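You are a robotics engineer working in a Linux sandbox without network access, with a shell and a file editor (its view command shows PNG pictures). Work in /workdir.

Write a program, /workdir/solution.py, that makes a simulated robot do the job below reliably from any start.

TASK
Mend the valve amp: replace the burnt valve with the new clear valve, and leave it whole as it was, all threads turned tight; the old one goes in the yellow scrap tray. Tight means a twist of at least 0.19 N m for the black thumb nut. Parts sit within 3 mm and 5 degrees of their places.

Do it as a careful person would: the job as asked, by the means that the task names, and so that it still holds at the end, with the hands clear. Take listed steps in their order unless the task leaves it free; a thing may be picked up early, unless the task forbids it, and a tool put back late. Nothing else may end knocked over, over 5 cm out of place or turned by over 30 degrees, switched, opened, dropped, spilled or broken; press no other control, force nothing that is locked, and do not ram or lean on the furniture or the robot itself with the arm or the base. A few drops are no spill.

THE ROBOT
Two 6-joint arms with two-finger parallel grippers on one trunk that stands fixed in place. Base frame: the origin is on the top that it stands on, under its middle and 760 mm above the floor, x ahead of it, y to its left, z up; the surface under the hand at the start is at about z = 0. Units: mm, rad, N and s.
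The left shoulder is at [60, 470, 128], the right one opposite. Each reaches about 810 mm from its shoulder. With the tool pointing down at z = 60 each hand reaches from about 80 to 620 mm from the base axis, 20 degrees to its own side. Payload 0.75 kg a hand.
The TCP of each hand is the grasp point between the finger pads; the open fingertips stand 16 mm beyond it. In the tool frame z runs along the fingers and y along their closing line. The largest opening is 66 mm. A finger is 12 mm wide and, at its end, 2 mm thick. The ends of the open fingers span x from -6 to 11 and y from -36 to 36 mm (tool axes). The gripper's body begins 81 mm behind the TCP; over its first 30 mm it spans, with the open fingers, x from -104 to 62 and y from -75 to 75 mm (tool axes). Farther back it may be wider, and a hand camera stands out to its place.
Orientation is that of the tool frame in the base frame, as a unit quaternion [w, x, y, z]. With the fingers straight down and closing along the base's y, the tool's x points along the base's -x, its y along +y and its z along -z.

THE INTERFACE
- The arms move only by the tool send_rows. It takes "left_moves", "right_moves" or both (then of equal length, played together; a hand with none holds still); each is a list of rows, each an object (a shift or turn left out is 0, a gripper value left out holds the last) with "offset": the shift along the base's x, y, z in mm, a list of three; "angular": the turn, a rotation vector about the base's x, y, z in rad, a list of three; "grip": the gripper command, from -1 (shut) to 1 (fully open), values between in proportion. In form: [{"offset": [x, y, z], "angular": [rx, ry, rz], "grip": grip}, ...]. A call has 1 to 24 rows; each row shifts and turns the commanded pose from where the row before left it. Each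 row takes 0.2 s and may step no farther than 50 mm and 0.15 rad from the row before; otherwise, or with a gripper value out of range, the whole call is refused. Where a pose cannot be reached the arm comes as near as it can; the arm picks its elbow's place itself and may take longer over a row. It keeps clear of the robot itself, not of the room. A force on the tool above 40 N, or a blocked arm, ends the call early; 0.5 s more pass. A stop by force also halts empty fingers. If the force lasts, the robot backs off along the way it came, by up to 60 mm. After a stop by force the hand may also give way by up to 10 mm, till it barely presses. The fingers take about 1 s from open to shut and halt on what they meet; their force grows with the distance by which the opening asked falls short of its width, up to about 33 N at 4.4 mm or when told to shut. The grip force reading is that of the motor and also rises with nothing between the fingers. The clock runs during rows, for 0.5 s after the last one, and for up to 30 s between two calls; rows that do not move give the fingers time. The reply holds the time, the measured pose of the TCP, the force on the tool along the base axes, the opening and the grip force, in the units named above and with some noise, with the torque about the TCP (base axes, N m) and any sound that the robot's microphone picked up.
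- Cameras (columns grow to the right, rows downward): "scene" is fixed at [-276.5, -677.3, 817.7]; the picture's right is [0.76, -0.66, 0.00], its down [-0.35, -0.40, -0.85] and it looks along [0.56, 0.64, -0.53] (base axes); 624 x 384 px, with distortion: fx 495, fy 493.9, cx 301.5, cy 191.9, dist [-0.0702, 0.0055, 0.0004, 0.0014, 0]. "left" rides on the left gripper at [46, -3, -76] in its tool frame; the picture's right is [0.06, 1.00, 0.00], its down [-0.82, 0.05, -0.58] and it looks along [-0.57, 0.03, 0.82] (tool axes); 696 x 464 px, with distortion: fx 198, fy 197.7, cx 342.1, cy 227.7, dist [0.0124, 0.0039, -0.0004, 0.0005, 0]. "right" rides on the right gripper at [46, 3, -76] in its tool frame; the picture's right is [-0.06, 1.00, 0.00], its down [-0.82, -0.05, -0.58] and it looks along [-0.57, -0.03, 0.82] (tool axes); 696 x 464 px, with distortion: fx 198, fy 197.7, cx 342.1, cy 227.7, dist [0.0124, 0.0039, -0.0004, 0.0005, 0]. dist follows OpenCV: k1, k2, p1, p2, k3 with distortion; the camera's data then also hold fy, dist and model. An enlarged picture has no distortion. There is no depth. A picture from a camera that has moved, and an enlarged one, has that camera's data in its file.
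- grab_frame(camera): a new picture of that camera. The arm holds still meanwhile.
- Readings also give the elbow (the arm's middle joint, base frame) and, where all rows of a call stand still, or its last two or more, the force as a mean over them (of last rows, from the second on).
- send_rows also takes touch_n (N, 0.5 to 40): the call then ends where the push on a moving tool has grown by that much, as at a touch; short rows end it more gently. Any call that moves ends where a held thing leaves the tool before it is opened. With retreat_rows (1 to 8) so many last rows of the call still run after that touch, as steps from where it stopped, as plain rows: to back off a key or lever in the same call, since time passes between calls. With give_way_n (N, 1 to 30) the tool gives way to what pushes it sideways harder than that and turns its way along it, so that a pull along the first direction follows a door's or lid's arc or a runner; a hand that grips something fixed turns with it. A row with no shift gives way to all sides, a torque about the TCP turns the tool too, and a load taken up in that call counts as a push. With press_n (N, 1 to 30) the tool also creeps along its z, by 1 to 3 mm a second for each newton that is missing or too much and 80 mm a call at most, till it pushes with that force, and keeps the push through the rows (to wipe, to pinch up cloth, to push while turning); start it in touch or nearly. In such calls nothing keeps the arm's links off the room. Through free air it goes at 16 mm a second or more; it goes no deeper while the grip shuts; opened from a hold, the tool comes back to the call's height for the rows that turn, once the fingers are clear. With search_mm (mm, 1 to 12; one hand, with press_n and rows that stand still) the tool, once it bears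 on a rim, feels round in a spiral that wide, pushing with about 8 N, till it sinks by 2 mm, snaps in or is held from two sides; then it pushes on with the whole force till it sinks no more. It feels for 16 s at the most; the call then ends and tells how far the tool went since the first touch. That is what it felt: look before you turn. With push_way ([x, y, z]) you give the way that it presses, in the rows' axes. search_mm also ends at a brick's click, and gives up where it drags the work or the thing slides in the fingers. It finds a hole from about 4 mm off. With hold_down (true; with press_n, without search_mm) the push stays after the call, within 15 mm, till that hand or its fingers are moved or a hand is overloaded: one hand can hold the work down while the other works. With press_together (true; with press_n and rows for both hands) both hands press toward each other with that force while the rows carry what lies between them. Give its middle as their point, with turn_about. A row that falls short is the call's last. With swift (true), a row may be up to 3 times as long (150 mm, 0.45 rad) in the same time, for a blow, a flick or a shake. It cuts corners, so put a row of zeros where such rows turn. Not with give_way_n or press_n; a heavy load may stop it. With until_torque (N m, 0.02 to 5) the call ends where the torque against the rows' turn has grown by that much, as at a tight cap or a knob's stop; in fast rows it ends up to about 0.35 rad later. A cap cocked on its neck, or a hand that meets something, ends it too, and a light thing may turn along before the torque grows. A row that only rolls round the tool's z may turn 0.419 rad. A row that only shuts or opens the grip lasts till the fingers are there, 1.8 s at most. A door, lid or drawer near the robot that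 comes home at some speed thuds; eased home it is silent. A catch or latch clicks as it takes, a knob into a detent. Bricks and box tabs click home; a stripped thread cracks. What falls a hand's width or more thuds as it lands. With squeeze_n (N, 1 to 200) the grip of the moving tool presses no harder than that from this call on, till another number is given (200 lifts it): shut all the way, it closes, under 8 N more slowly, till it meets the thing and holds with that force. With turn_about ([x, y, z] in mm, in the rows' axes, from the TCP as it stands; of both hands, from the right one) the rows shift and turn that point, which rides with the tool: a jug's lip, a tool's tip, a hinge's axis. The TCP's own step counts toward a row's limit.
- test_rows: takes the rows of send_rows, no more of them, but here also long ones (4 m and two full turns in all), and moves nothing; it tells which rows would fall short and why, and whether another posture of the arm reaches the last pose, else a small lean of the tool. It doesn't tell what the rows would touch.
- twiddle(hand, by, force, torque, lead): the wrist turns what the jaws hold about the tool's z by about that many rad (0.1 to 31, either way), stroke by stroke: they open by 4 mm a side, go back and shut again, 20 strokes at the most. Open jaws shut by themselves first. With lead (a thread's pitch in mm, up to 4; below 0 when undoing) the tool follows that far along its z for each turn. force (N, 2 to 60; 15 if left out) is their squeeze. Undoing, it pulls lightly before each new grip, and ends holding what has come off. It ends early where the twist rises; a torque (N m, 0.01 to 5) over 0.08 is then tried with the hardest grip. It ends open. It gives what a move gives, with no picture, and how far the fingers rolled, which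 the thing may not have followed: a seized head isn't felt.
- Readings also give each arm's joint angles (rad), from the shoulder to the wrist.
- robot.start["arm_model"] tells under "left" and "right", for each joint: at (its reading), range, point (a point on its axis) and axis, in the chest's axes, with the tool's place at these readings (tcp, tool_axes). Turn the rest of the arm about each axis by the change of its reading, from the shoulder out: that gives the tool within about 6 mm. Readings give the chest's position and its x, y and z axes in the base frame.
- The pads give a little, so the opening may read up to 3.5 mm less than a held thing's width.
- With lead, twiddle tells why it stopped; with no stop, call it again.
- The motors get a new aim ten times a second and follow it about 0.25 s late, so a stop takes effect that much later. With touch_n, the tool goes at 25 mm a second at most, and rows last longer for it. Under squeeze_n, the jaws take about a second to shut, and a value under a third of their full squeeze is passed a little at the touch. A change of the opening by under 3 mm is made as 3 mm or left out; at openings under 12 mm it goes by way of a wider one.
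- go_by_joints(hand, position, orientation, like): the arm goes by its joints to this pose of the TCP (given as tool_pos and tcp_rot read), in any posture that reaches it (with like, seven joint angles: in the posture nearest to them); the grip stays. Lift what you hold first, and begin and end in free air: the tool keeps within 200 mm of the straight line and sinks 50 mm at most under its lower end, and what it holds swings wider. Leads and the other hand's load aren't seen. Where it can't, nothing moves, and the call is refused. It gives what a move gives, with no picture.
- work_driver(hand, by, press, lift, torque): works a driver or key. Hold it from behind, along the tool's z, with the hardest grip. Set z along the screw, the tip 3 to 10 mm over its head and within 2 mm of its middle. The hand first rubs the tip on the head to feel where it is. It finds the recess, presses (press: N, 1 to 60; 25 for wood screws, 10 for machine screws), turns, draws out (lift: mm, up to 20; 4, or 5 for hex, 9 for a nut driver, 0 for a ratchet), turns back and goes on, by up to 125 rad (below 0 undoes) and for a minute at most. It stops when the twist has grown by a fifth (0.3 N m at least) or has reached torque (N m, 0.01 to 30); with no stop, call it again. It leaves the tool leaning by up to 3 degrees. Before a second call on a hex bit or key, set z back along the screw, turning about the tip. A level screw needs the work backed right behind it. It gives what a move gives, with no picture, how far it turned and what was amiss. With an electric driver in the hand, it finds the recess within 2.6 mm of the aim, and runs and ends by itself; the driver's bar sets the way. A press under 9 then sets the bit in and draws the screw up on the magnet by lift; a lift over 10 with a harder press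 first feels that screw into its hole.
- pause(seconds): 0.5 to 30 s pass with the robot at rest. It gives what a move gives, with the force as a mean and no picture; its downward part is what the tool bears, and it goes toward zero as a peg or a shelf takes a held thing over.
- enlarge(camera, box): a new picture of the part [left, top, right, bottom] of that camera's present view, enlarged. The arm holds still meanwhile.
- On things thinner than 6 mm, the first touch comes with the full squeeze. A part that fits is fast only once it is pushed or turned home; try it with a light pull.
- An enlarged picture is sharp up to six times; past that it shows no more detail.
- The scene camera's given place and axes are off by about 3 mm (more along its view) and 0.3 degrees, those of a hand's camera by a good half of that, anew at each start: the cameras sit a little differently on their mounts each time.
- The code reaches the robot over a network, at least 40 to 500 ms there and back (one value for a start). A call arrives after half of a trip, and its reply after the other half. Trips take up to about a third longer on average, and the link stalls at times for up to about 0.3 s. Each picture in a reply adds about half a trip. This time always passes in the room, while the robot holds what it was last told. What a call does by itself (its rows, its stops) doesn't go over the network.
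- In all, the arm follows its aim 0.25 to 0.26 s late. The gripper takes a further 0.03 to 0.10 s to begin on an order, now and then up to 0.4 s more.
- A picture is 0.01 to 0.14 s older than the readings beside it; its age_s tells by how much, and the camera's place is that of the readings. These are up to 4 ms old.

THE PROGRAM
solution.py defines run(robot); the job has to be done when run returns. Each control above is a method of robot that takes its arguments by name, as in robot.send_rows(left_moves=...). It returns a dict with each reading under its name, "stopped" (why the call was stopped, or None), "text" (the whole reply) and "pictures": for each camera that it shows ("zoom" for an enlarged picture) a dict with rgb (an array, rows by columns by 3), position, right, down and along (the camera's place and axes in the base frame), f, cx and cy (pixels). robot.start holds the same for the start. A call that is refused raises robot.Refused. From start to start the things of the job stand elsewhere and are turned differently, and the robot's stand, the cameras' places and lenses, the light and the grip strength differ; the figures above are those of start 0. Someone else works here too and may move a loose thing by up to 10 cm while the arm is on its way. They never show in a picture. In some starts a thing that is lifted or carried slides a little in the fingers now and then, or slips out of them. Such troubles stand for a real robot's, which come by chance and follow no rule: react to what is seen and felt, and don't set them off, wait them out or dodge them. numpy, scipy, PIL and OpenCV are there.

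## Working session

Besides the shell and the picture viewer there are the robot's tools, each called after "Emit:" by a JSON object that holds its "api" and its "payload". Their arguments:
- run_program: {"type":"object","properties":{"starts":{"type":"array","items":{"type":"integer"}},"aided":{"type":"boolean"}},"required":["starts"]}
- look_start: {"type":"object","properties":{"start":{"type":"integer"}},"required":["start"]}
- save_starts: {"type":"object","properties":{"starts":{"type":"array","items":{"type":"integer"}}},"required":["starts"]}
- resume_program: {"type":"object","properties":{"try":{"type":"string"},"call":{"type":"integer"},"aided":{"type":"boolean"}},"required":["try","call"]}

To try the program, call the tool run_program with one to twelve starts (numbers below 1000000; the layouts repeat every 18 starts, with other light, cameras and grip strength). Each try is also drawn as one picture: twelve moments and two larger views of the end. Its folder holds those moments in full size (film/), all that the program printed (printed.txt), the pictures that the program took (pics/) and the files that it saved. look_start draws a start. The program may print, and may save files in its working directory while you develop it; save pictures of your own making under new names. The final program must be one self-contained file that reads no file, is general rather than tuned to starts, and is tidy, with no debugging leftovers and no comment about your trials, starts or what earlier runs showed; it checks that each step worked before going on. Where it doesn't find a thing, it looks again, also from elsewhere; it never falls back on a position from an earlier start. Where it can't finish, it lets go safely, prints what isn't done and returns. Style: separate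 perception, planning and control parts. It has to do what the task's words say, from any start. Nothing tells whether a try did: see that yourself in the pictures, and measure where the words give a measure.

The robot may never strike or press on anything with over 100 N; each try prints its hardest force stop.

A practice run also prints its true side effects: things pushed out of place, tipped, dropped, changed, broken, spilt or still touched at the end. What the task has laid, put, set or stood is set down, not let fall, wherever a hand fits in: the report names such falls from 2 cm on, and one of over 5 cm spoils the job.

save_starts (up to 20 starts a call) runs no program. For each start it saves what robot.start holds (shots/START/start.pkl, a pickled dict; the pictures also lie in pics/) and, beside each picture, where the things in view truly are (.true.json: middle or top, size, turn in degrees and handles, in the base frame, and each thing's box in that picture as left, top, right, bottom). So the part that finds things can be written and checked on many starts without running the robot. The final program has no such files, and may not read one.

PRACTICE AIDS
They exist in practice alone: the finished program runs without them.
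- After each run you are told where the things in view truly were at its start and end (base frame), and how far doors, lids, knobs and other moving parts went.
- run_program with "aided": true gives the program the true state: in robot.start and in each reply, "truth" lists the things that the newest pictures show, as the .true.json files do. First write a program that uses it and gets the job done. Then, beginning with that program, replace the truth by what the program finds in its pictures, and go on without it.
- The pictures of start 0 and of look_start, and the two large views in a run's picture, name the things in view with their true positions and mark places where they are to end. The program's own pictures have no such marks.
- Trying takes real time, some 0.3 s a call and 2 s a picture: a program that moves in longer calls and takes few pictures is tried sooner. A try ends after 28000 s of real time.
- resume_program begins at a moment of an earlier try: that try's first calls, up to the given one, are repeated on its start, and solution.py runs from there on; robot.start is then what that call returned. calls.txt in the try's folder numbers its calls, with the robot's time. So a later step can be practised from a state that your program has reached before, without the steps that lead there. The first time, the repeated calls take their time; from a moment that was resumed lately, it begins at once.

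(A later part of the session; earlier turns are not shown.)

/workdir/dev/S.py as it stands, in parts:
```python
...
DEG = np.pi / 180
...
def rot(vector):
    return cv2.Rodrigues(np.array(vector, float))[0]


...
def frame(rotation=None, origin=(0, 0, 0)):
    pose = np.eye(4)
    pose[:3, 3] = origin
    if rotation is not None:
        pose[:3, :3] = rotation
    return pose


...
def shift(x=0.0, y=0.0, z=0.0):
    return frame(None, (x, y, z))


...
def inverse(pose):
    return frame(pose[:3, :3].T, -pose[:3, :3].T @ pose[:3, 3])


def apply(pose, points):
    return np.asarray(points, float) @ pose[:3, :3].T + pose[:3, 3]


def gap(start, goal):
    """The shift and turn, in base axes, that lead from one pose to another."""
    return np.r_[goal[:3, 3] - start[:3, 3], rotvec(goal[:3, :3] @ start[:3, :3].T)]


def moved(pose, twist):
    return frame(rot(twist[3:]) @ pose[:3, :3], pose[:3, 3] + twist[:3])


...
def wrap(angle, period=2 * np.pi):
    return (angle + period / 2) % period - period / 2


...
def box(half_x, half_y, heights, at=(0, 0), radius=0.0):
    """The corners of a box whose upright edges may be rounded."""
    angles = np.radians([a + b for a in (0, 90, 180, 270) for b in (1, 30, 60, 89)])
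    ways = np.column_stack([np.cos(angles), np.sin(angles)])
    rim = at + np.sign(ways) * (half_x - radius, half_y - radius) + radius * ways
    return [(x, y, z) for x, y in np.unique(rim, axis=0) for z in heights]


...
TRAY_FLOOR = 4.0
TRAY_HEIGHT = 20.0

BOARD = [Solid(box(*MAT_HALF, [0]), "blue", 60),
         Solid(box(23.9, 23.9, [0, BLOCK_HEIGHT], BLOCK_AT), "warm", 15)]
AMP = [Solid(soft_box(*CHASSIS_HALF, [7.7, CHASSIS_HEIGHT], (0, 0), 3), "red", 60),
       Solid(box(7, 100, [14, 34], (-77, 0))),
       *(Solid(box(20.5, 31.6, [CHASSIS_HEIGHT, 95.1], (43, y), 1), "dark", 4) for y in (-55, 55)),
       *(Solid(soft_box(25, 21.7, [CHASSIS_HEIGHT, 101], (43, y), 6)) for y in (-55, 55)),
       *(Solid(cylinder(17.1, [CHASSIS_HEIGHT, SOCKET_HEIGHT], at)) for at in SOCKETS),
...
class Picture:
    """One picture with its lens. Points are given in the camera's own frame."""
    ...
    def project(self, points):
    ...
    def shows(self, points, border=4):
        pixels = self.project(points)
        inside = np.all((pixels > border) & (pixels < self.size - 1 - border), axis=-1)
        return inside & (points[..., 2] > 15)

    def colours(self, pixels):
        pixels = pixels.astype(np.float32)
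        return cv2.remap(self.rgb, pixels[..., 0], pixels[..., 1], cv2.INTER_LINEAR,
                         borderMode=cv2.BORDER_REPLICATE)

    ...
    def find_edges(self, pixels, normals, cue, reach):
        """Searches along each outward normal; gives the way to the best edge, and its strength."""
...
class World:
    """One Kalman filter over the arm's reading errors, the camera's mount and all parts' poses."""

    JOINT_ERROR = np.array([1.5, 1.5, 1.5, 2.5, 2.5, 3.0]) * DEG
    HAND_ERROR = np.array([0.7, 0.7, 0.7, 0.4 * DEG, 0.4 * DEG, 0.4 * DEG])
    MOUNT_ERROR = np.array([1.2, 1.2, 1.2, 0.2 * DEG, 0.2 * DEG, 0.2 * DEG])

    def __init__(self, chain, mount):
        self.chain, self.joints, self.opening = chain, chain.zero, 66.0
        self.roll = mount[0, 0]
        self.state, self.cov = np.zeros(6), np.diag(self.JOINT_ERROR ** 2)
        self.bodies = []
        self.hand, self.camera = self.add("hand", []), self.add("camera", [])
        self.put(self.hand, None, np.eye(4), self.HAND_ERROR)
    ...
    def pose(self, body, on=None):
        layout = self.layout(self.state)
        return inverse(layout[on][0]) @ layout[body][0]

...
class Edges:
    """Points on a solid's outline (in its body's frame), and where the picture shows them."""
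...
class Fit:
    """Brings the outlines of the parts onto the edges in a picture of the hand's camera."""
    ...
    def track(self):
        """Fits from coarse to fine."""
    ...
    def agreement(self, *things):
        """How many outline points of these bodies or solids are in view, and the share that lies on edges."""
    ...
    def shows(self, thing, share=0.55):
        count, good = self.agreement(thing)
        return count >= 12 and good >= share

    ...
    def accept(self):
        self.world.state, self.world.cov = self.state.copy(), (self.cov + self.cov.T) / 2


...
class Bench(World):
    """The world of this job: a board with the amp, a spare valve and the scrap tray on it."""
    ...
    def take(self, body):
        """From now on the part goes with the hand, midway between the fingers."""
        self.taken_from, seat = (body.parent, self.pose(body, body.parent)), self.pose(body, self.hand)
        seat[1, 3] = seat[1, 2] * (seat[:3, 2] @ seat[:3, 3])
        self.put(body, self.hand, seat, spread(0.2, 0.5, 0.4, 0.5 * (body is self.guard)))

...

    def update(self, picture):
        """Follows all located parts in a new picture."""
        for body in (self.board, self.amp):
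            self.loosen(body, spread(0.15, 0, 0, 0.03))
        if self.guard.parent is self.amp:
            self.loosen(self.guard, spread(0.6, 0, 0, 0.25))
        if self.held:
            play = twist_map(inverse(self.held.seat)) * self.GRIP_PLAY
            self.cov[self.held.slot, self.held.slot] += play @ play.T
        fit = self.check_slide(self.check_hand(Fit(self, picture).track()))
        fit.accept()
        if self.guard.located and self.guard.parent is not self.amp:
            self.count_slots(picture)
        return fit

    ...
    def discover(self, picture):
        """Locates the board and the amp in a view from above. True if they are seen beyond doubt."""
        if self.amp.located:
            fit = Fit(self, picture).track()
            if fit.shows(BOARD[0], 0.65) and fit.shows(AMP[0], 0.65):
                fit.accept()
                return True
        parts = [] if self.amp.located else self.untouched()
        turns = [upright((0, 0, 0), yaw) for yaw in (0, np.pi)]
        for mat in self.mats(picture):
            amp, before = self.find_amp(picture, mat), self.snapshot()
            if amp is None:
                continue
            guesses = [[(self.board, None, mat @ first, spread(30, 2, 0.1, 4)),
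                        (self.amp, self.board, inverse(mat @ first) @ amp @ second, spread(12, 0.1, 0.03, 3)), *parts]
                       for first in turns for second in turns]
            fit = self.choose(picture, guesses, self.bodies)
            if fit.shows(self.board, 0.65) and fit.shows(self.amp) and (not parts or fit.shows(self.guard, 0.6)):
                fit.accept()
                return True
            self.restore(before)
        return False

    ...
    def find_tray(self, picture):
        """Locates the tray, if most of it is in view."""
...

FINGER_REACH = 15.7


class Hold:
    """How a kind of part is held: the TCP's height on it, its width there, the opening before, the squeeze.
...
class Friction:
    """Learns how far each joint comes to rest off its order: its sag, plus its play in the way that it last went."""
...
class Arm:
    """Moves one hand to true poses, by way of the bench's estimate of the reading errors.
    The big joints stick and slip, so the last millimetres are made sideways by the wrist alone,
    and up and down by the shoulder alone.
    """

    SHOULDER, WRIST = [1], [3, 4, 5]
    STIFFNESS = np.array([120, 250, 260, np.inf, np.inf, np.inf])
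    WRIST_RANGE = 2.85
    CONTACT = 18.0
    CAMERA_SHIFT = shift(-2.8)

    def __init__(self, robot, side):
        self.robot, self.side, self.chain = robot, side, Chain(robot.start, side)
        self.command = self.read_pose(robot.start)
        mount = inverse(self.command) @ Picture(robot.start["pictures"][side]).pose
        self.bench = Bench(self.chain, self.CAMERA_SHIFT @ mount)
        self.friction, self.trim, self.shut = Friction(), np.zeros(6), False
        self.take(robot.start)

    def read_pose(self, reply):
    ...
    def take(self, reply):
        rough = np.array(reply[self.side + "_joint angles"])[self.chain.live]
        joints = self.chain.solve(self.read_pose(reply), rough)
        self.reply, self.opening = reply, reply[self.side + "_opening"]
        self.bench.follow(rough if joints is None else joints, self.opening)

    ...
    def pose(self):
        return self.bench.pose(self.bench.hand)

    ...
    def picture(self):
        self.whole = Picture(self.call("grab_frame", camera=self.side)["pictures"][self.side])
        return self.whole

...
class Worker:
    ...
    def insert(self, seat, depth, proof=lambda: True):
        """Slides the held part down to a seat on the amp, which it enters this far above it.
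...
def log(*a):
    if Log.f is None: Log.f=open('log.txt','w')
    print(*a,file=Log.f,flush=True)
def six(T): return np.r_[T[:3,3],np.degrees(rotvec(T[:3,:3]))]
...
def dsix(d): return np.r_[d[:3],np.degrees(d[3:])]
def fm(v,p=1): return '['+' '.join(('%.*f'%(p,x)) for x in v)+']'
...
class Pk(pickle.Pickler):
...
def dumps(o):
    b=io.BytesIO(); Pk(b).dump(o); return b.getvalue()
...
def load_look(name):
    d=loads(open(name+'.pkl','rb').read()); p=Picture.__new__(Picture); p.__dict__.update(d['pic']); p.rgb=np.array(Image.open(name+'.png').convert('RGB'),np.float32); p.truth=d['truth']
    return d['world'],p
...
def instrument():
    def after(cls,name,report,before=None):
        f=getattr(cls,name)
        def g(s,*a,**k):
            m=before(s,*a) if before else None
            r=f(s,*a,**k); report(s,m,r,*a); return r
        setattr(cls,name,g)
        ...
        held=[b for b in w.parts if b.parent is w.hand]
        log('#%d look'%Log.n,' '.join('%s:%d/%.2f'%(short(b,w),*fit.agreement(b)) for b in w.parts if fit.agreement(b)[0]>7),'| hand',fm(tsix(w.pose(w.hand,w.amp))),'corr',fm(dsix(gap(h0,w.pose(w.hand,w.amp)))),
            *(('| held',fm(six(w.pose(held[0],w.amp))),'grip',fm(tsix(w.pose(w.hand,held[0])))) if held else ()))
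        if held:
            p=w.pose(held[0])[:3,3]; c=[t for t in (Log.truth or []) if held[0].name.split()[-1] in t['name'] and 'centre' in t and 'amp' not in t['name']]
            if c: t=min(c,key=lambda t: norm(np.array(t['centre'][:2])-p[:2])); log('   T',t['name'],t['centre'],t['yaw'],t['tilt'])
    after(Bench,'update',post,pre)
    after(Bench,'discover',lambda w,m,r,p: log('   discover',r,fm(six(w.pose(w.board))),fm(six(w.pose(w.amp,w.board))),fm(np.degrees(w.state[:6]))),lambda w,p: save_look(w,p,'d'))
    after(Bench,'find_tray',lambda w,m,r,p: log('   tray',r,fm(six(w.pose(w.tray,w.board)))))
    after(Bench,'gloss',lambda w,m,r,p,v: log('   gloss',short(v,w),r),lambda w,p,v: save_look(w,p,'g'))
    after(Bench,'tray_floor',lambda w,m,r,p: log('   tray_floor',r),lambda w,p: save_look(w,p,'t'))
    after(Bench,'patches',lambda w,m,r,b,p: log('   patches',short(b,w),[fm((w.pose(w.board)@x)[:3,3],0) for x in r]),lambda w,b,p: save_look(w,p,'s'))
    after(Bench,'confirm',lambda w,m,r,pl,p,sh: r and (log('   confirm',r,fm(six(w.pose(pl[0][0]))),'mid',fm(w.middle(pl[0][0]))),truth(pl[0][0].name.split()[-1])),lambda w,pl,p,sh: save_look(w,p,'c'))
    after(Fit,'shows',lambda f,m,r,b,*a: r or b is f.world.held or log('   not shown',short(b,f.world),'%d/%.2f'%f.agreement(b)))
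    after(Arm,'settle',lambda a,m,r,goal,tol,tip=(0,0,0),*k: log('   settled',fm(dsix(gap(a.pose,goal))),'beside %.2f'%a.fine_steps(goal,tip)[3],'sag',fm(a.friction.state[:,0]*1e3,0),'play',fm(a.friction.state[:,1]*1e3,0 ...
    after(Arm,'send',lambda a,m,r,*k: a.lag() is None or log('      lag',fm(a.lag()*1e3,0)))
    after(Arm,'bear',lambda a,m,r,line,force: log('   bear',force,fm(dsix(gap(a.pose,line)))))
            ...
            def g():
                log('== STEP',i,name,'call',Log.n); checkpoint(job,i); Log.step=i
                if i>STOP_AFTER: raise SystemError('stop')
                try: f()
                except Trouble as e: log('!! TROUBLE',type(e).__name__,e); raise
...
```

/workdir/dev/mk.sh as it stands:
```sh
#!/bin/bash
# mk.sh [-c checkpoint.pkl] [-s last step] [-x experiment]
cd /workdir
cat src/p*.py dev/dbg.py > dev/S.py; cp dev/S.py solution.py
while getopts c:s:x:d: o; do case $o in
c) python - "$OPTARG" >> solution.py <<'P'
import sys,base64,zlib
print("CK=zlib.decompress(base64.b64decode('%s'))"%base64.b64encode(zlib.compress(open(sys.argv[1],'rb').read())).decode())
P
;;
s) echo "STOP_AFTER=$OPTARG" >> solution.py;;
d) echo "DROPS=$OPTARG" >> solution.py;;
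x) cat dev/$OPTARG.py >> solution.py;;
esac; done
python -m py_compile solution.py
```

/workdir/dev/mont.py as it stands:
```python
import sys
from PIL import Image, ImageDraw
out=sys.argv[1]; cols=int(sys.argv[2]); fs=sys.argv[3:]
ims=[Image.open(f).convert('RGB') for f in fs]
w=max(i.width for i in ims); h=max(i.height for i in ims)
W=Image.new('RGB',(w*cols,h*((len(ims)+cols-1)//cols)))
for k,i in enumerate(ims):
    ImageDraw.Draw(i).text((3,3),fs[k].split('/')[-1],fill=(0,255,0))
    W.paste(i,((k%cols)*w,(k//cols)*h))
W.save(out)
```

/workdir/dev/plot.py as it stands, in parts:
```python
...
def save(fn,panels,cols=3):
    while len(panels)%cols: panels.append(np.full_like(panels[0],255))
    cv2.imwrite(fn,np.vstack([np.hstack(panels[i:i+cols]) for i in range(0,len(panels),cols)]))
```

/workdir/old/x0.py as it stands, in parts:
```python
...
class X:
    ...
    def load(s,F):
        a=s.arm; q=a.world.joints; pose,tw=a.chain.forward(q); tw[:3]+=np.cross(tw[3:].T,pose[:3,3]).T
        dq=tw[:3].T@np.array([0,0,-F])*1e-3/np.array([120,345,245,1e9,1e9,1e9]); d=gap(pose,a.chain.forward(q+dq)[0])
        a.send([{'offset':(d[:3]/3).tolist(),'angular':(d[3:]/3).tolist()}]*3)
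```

```bash
cd /workdir && python - <<'E'
def sub(f,a,b):
    s=open(f).read(); assert s.count(a)==1,(f,a,s.count(a)); open(f,'w').write(s.replace(a,b))
sub('src/p2_parts.py','''TRAY_HEIGHT = 20.0
''','''TRAY_HEIGHT = 20.0
FINGER_REACH = 15.7

# The straight edges of a finger as the hand's camera sees them, in the tool frame with the hand shut.
FINGER_EDGES = np.array([[(18.1, 22.5, -32.2), (8.8, 4.0, 12.75)],
                         [(5.0, 0.0, FINGER_REACH), (0.5, 0.0, FINGER_REACH)],
                         [(-3.3, 0.55, 10.55), (-25.3, 6.6, -50.5)]])
''')
sub('src/p4_planning.py','''FINGER_REACH = 15.7


''','')
sub('src/p3_perception.py','MOUNT_ERROR = np.array([1.2, 1.2, 1.2,','MOUNT_ERROR = np.array([2.0, 2.0, 2.0,')
open('src/p3_perception.py','a').write('''

class FingerFit(Fit):
    """Brings the outline of the fingers onto the edges in a picture, which tells how the camera sits on the hand."""

    def doubt(self):
        return 7 * DEG

    def match(self, reach):
        world, layout = self.world, self.world.layout(self.state)
        to_camera, self.edges = inverse(layout[world.camera][0]) @ layout[world.hand][0], []
        for side in (-1, 1):
            for start, end in (FINGER_EDGES + (0, world.opening / 2, 0)) * (1, side, 1):
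                points = np.linspace(start, end, 2 + int(norm(end - start) / 2.5))
                pixels = self.picture.project(apply(to_camera, points))
                way = pixels[-1] - pixels[0]
                normals = np.tile(way[::-1] * (-side, side) / norm(way), (len(points), 1))
                ways, strength = self.picture.find_edges(pixels, normals, "dark", reach)
                self.edges.append(Edges(world.hand, None, points, pixels + ways[:, None] * normals, normals,
                                        strength > 0.06))
''')
sub('src/p3_search.py','''    def update(self, picture):
''','''    def calibrate(self, picture):
        """Takes the camera's true place on the hand from where a picture shows the empty fingers."""
        fit = FingerFit(self, picture).track()
        if fit.shows(self.hand, 0.6):
            fit.accept()

    def update(self, picture):
''')
sub('src/p5_control.py','''    CAMERA_SHIFT = shift(-2.8)
''','')
sub('src/p5_control.py','''        mount = inverse(self.command) @ Picture(robot.start["pictures"][side]).pose
        self.bench = Bench(self.chain, self.CAMERA_SHIFT @ mount)
        self.friction, self.trim, self.shut = Friction(), np.zeros(6), False
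        self.take(robot.start)
''','''        self.whole = Picture(robot.start["pictures"][side])
        self.bench = Bench(self.chain, inverse(self.command) @ self.whole.pose)
        self.friction, self.trim, self.shut = Friction(), np.zeros(6), False
        self.take(robot.start)
        self.bench.calibrate(self.whole)
''')
sub('src/p3_search.py','''        if self.amp.located:
            fit = Fit(self, picture).track()
''','''        if not self.held:
            self.calibrate(picture)
        if self.amp.located:
            fit = Fit(self, picture).track()
''')
sub('dev/dbg.py','''    after(Bench,'find_tray',''','''    after(Bench,'calibrate',lambda w,m,r,p: log('   calibrate',fm(six(w.pose(w.camera,w.hand)),2)))
    after(Bench,'find_tray',''')
E
bash dev/mk.sh; cat > dev/t39.py <<'E'
import sys; sys.path.insert(0,'/workdir/dev')
from S import *
import glob,os
NOM=frame(rot(np.radians([-28.08,-26.46,83.6])),(46.7,-2.85,-76.6))
L,X=pickle.load(open('/tmp/fingL.pkl','rb'))
class R: pass
for n in sorted(int(os.path.basename(d)) for d in glob.glob('/workdir/shots/*')):
    r=R(); r.start=pickle.load(open(f'/workdir/shots/{n}/start.pkl','rb')); o=[]
    for side in('left','right'):
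        a=Arm(r,side); b=a.bench; f=FingerFit(b,a.whole); f.match(2); M=b.pose(b.camera,b.hand)
        o+=[fm(M[:3,3]),'%d/%.2f'%f.agreement(b.hand)]
        if side=='left' and n in X: o+=[fm(dsix(gap(moved(NOM,X[n]),M)),2)]
    print(n,*o)
print(dsix(np.sqrt(np.diag(b.cov[b.camera.slot,b.camera.slot]))))
E
python dev/t39.py
```

```text
0 [45.2 -3.8 -76.1] 104/0.98 [47.1 2.5 -78.4] 104/0.92
1 [46.8 -3.4 -75.8] 104/0.89 [47.4 2.7 -75.2] 104/0.88
2 [43.7 -5.0 -75.2] 104/0.92 [50.1 3.4 -77.6] 104/0.86
3 [44.9 -2.4 -75.5] 104/0.92 [0.01 0.32 -0.10 0.22 0.02 0.08] [48.6 1.6 -79.0] 104/0.93
4 [45.3 -2.2 -75.4] 104/0.95 [0.11 -0.00 0.06 -0.05 -0.10 0.03] [46.2 2.0 -77.0] 104/0.91
5 [47.3 -3.7 -73.3] 104/0.95 [0.08 0.23 -0.27 0.14 -0.01 0.06] [45.4 1.7 -76.4] 104/0.92
6 [44.9 -4.3 -75.1] 104/0.92 [-0.01 0.30 -0.19 0.23 0.05 0.08] [44.2 2.3 -74.1] 104/0.87
7 [45.2 -4.0 -75.0] 104/0.94 [-0.04 0.33 0.07 0.11 0.03 0.12] [47.6 4.3 -75.6] 104/0.92
8 [47.0 -3.6 -75.0] 104/0.96 [0.02 0.46 -0.05 0.24 -0.00 0.14] [46.4 3.2 -75.6] 104/0.88
9 [46.9 -2.1 -77.1] 104/0.94 [0.19 0.24 0.33 0.06 -0.21 0.12] [44.0 1.6 -74.7] 104/0.93
10 [46.6 -2.7 -74.7] 104/0.91 [0.02 0.46 -0.18 0.17 0.06 0.20] [47.0 3.3 -78.6] 104/0.91
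11 [48.4 -3.7 -77.4] 104/0.90 [0.03 0.27 0.20 0.11 -0.07 0.09] [48.1 3.0 -77.6] 104/0.90
12 [46.7 -3.0 -75.0] 104/0.95 [0.04 0.34 -0.10 0.18 -0.00 0.11] [44.1 2.9 -74.3] 104/0.91
13 [46.7 -2.9 -77.3] 104/0.88 [-0.15 0.04 0.01 -0.00 0.10 0.04] [49.2 2.0 -77.5] 104/0.88
14 [46.3 -2.6 -77.5] 104/0.86 [-0.13 0.18 0.07 0.12 0.08 0.04] [47.5 3.6 -78.5] 104/0.95
15 [46.9 -2.9 -79.7] 104/0.94 [-0.05 0.16 0.02 0.15 0.05 0.00] [46.8 3.3 -75.4] 104/0.87
16 [44.8 -3.0 -77.0] 104/0.98 [-0.10 0.03 0.10 0.02 0.06 0.01] [46.5 1.5 -73.4] 104/0.92
17 [49.9 -2.2 -77.1] 104/0.96 [-0.16 0.19 0.37 0.10 -0.00 0.06] [47.0 1.6 -75.8] 104/0.89
20 [45.7 -3.1 -75.8] 104/0.93 [44.7 1.6 -75.7] 104/0.93
21 [46.1 -2.9 -77.4] 104/0.95 [47.0 2.0 -78.8] 104/0.91
22 [48.2 -2.2 -76.3] 104/0.93 [45.3 3.4 -74.8] 104/0.91
23 [48.0 -2.6 -76.5] 104/0.89 [46.6 1.8 -75.2] 104/0.92
24 [46.9 -4.2 -78.4] 104/0.95 [46.4 2.3 -77.1] 104/0.87
25 [46.7 -3.2 -78.8] 104/0.93 [46.0 1.4 -75.3] 104/0.97
26 [49.2 -1.9 -78.6] 104/0.92 [44.0 2.8 -74.6] 104/0.88
27 [48.8 -3.1 -80.5] 104/0.93 [46.0 2.6 -76.7] 104/0.94
28 [45.7 -2.1 -76.1] 104/0.89 [47.2 3.7 -76.6] 104/0.92
29 [47.0 -1.4 -75.6] 104/0.97 [46.7 4.2 -75.2] 104/0.88
30 [46.0 -2.8 -76.2] 104/0.91 [44.8 4.6 -77.1] 104/0.95
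31 [43.8 -2.2 -73.7] 104/0.91 [45.9 3.7 -76.3] 104/0.89
32 [45.1 -0.8 -73.7] 104/0.90 [47.4 2.2 -76.6] 104/0.91
33 [47.0 -3.9 -75.8] 104/0.96 [47.6 3.4 -77.5] 104/0.88
34 [46.1 -2.2 -75.6] 104/0.97 [48.9 1.9 -79.2] 104/0.91
35 [45.2 -1.2 -73.4] 104/0.90 [46.7 2.7 -79.2] 104/0.95
36 [48.4 -2.2 -76.3] 104/0.91 [46.7 2.2 -76.7] 104/0.93
37 [47.6 -3.6 -74.7] 104/0.89 [47.3 1.8 -78.1] 104/0.91
38 [43.5 -4.2 -75.0] 104/0.92 [43.1 1.4 -72.3] 104/0.97
39 [46.4 -3.7 -77.8] 104/0.95 [47.8 2.6 -77.8] 104/0.93
211 [46.2 -2.3 -75.9] 104/0.93 [46.6 1.2 -78.4] 104/0.90
212 [46.5 -3.2 -76.2] 104/0.92 [43.7 1.9 -75.3] 104/0.95
213 [45.6 -3.0 -74.1] 104/0.98 [46.1 3.5 -74.5] 104/0.88
214 [47.3 -2.8 -75.8] 104/0.94 [44.8 3.1 -74.7] 104/0.88
215 [49.0 -3.6 -79.7] 104/0.91 [46.7 3.0 -75.9] 104/0.96
216 [44.9 -3.4 -76.5] 104/0.89 [45.5 2.8 -74.1] 104/0.91
217 [45.7 -2.1 -76.6] 104/0.92 [46.7 4.7 -76.1] 104/0.91
218 [48.4 -2.9 -77.5] 104/0.88 [49.4 2.6 -79.8] 104/0.91
219 [47.1 -4.5 -75.7] 104/0.95 [48.0 3.0 -76.7] 104/0.88
220 [43.2 -2.9 -73.1] 104/0.91 [47.0 3.5 -76.5] 104/0.93
221 [44.7 -2.0 -71.6] 104/0.94 [48.1 3.6 -75.8] 104/0.91
222 [45.0 -2.0 -73.0] 104/0.98 [46.3 0.6 -76.3] 104/0.91
[0.32 0.31 0.38 0.17 0.18 0.12]
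```

```bash
cd /workdir && cat > dev/t40.py <<'E'
import sys; sys.path.insert(0,'/workdir/dev')
from S import *
import glob,os
C=[]
for f in sorted(glob.glob('/workdir/runs/0[3456]*/L*t.pkl')):
    d=os.path.dirname(f); n=int(os.path.basename(f)[1:4])
    if d in [c[0] for c in C]: continue
    prev=[g for g in sorted(glob.glob(d+'/L???.pkl')) if int(g[-7:-4])<n]
    if prev and n-int(prev[-1][-7:-4])<4: C.append((d,prev[-1][:-4],f[:-4]))
if __name__=='__main__':
  ims=[];E=[]
  for d,a,b in C:
    o=[]
    for g in(a,b):
        w,p=load_look(g); w.tray.located=False; w.update(p); ok=w.find_tray(p); s=six(w.tray.seat); o.append([s[0]-44,s[1]+232,wrap(s[5],90)])
        if len(ims)<12 and len(E)%4==0:
            im=p.rgb.astype(np.uint8).copy()
            for u in p.project(apply(w.pose(w.tray,w.camera),box(51,51,[0,20]))): cv2.circle(im,tuple(int(v) for v in u),2,(255,0,255),-1)
            ims.append(im[40:340,130:560])
    E.append(o); print(d[14:],fm(o[0]),fm(o[1]),end=' | ')
  print(); print(np.median(E,0),np.std(E,0))
  Image.fromarray(np.vstack([np.hstack(ims[i:i+4]) for i in range(0,12,4)])).save('/workdir/v/a.png')
E
python dev/t40.py
```

```text
033_start10 [-0.4 2.1 3.1] [-0.3 -8.4 3.2] | 033_start14 [0.8 4.1 0.1] [1.8 -9.9 0.1] | 033_start17 [1.6 5.3 2.8] [1.6 -5.2 2.8] | 036_start101 [2.2 1.2 5.0] [-1.4 -9.2 2.1] | 036_start102 [1.9 5.4 2.9] [2.1 -8.6 2.9] | 036_start103 [-0.9 4.8 2.1] [-1.2 -9.2 2.1] | 036_start104 [2.0 3.8 -0.5] [-0.7 -10.3 -0.5] | 036_start105 [-0.6 6.2 -2.0] [-0.4 -0.8 4.0] | 036_start106 [3.6 -4.8 3.3] [0.3 -11.8 3.3] | 036_start107 [1.1 5.2 -0.4] [1.1 -8.8 5.7] | 036_start108 [1.7 4.6 1.9] [1.5 -9.4 1.9] | 039_start102 [3.3 -4.8 3.2] [-0.1 -11.8 0.2] | 039_start109 [1.6 -4.5 3.6] [2.0 -11.5 3.7] | 039_start110 [1.1 -2.5 1.8] [1.1 -9.5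 1.8] | 039_start111 [1.6 -1.0 3.6] [1.8 -11.5 3.7] | 039_start112 [-0.8 -0.8 3.9] [-0.5 -11.3 3.9] | 039_start113 [-0.2 2.2 3.2] [-0.0 -11.8 0.2] | 039_start114 [-0.4 -5.6 2.3] [-0.3 -12.5 2.3] | 039_start115 [-0.4 -2.1 2.3] [-0.5 -12.6 -3.7] | 044_start203 [2.5 -2.2 2.1] [-1.0 -12.6 2.2] | 045_start101 [1.2 -1.8 2.7] [1.3 -8.7 5.7] | 050_start103 [2.1 3.9 1.1] [1.7 -10.1 4.1] | 057_start106 [2.2 -5.1 2.9] [2.2 -12.1 -3.1] | 057_start108 [1.9 5.4 2.8] [1.8 -8.6 2.8] | 
[[ 1.61  1.65  2.73]
 [ 0.67 -9.98  2.56]] [[1.27 3.98 1.56]
 [1.17 2.58 2.27]]
```

View /workdir/v/a.png

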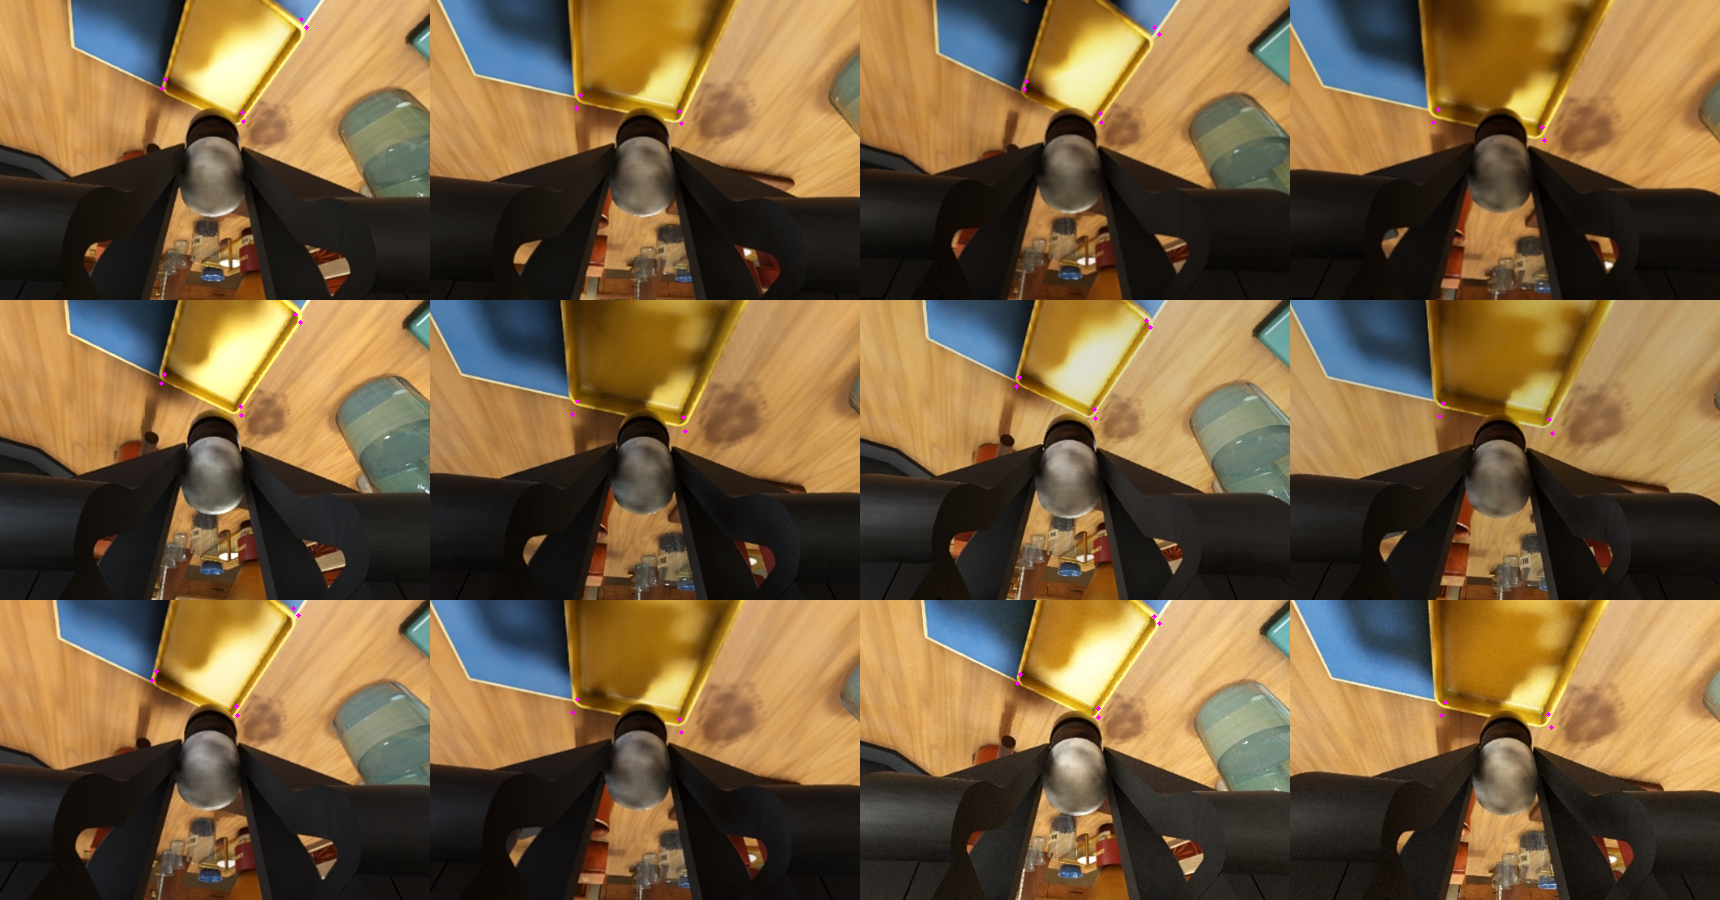

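```bash
cd /workdir && python - <<'E'
import json,glob,collections
c=collections.Counter()
for f in glob.glob('shots/*/pics/*.true.json'):
    d=json.load(open(f)); d=d if isinstance(d,list) else d.get('things',d)
    for t in d:
        if 'scrap' in t['name']: c[json.dumps({k:v for k,v in t.items() if k!='box'})]+=1
for k,v in c.most_common(6): print(v,k)
E
cat > dev/t41.py <<'E'
import sys; sys.path.insert(0,'/workdir/dev')
from t40 import *
ims=[]
for d,a,b in C[::6][:3]:
  for g in (a,sorted(glob.glob(d+'/L00?.pkl'))[0][:-4]):
    w,p=load_look(g); w.tray.located=False; w.update(p)
    for t in p.truth or []:
        if 'scrap' in t['name']: print(t)
    s=np.arange(-80,80,.3); P=np.stack(np.meshgrid(s+44,s-232,[20.]),-1)[:,:,0]
    im=p.colours(p.project(apply(w.pose(w.board,w.camera),P))).astype(np.uint8)
    for x in range(-70,71,10):
        for y in range(-70,71,10): cv2.circle(im,(int((x+80)/.3),int((y+80)/.3)),1+(abs(x)==50 or abs(y)==50),(255,0,255),-1)
    ims.append(im)
Image.fromarray(np.vstack([np.hstack(ims[i::2]) for i in range(2)])).save('/workdir/v/a.png')
E
python dev/t41.py | sort | uniq | head -4
```

```text
150 {"name": "amp scrap", "top": [309.0, -82.0, 15.0], "size": [104.0, 94.0], "yaw": -90.0}
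{'name': 'amp scrap', 'top': [309.0, -82.0, 15.0], 'size': [104.0, 94.0], 'yaw': -90.0}
{'name': 'yellow scrap tray', 'centre': [309.0, -82.0, 22.0], 'size': [110.0, 100.0, 22.0], 'yaw': -90.0, 'tilt': 0, 'foot_top_z': [11.0, 33.0]}
```

View /workdir/v/a.png

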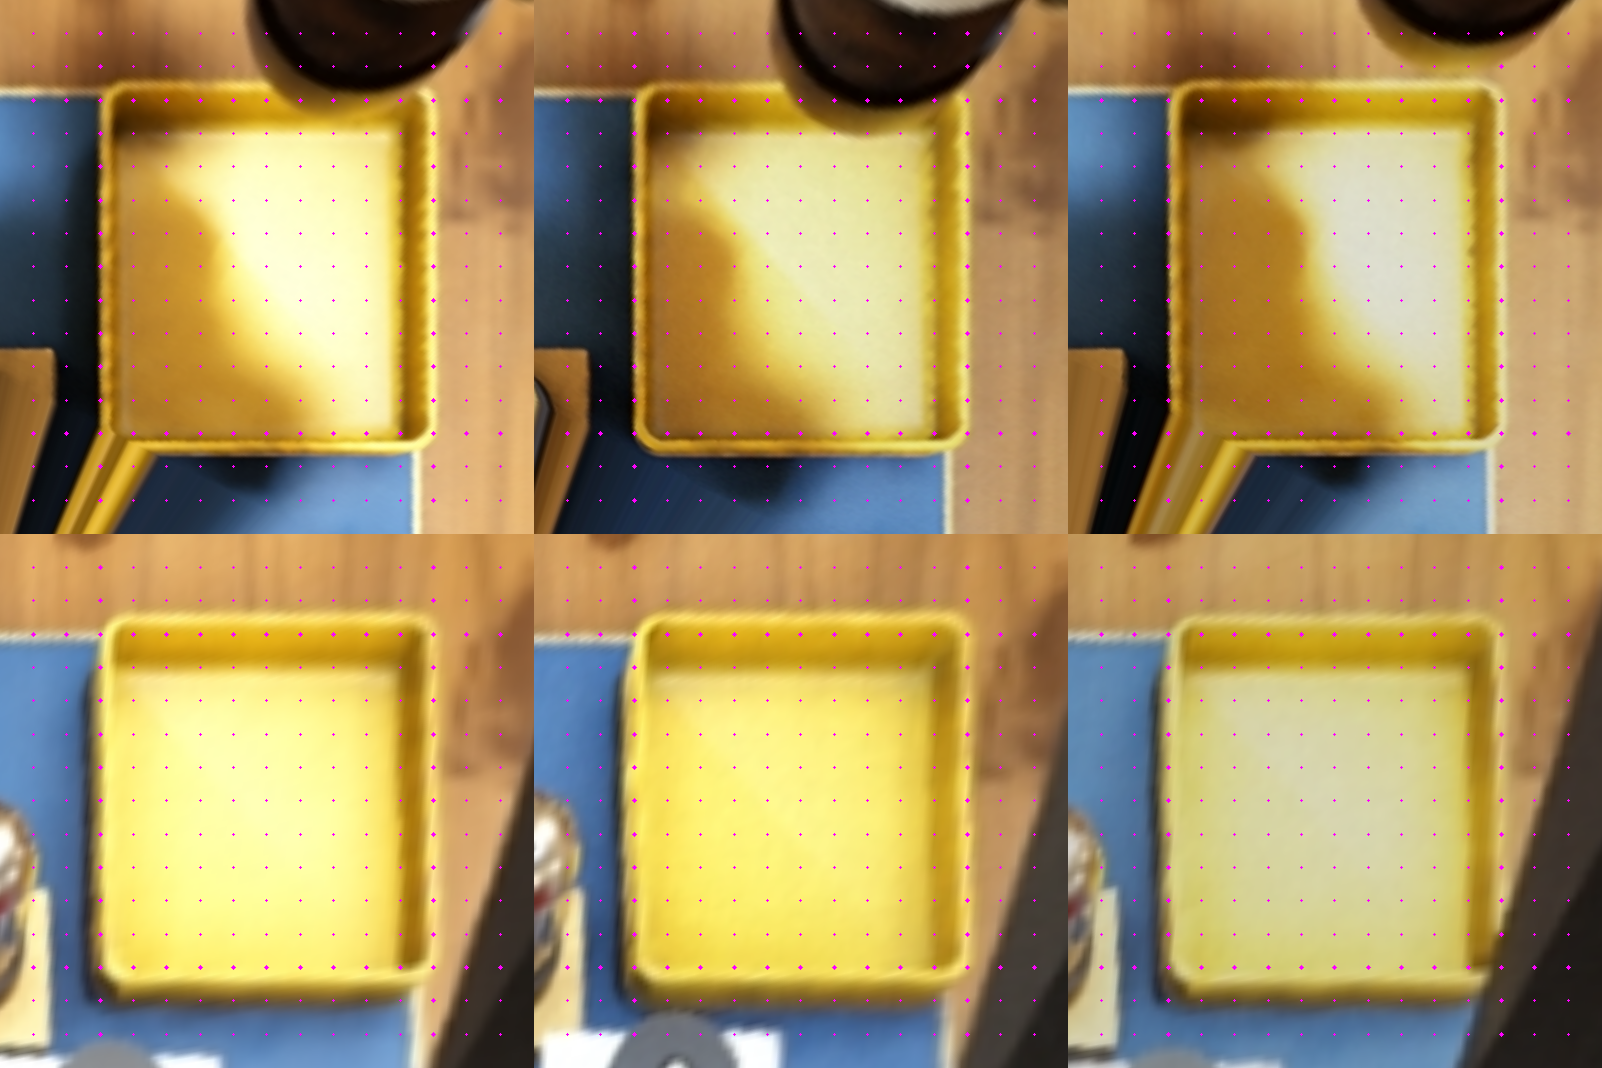

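```bash
cd /workdir && sed -i 's/^TRAY_HALF = .*/TRAY_HALF = (50.0, 55.0)/; s/^TRAY_HEIGHT = .*/TRAY_HEIGHT = 22.0/' src/p2_parts.py && bash dev/mk.sh && sed -i 's/wrap(s\[5\],90)/wrap(s[5],180)/; s/for g in(a,b):/for g in(a,b,sorted(glob.glob(d+"\/L???.pkl"))[0][:-4]):/; s/fm(o\[0\]),fm(o\[1\]),end/*[fm(x,0) for x in o],end/' dev/t40.py && python dev/t40.py; python dev/mont.py v/a.png 3 $(ls runs/064_start215/pics/*_left.png | awk 'NR>=38 && NR<=49')
```

```text
033_start10 [-0 2 0] [-0 -12 -90] [-2 -7 1] | 033_start14 [1 1 3] [2 -10 -87] [-4 -9 5] | 033_start17 [2 2 -0] [2 -5 90] [-1 -9 -0] | 036_start101 [2 -2 2] [-1 -13 89] [-2 -7 -3] | 036_start102 [2 2 -0] [-1 -9 90] [-2 -8 1] | 036_start103 [-1 1 -1] [-1 -9 -1] [-5 -8 1] | 036_start104 [2 0 3] [-1 -7 -87] [-4 -6 2] | 036_start105 [-1 3 1] [-0 -4 1] [-44 232 0] | 036_start106 [0 -5 0] [0 -12 -90] [-3 -9 -1] | 036_start107 [1 2 -0] [1 -12 90] [-1 -8 0] | 036_start108 [2 1 -1] [-2 -13 89] [-2 -9 -0] | 039_start102 [-0 -5 0] [-0 -12 -90] [-2 -8 1] | 039_start109 [2 -5 1] [-2 -11 -89] [-2 -8 1] | 039_start110 [1 1 -1] [1 -13 89] [-4 -9 -1] | 039_start111 [2 -1 1] [-2 -12 -89] [-2 -7 3] | 039_start112 [-1 -1 1] [-1 -11 -89] [-2 -7 2] | 039_start113 [-0 -1 0] [-4 -12 -90] [-1 -7 2] | 039_start114 [-0 -6 -1] [-0 -13 89] [-4 -7 -3] | 039_start115 [-0 -2 -1] [-0 -13 89] [-3 -8 0] | 044_start203 [3 -2 -1] [-1 -13 89] [-1 -7 2] | 045_start101 [1 -2 -0] [1 -12 90] [-3 -7 -3] | 050_start103 [2 0 1] [-2 -13 88] [-4 -9 -1] | 057_start106 [2 -5 -0] [2 -12 90] [-3 -9 -1] | 057_start108 [2 2 -0] [-2 -12 90] [-2 -9 -0] | 
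[[  1.19  -0.27   0.03]
 [ -0.51 -11.85  88.49]
 [ -2.47  -8.01   0.14]] [[ 1.11  2.57  1.08]
 [ 1.38  2.41 84.09]
 [ 8.33 47.96  1.91]]
```

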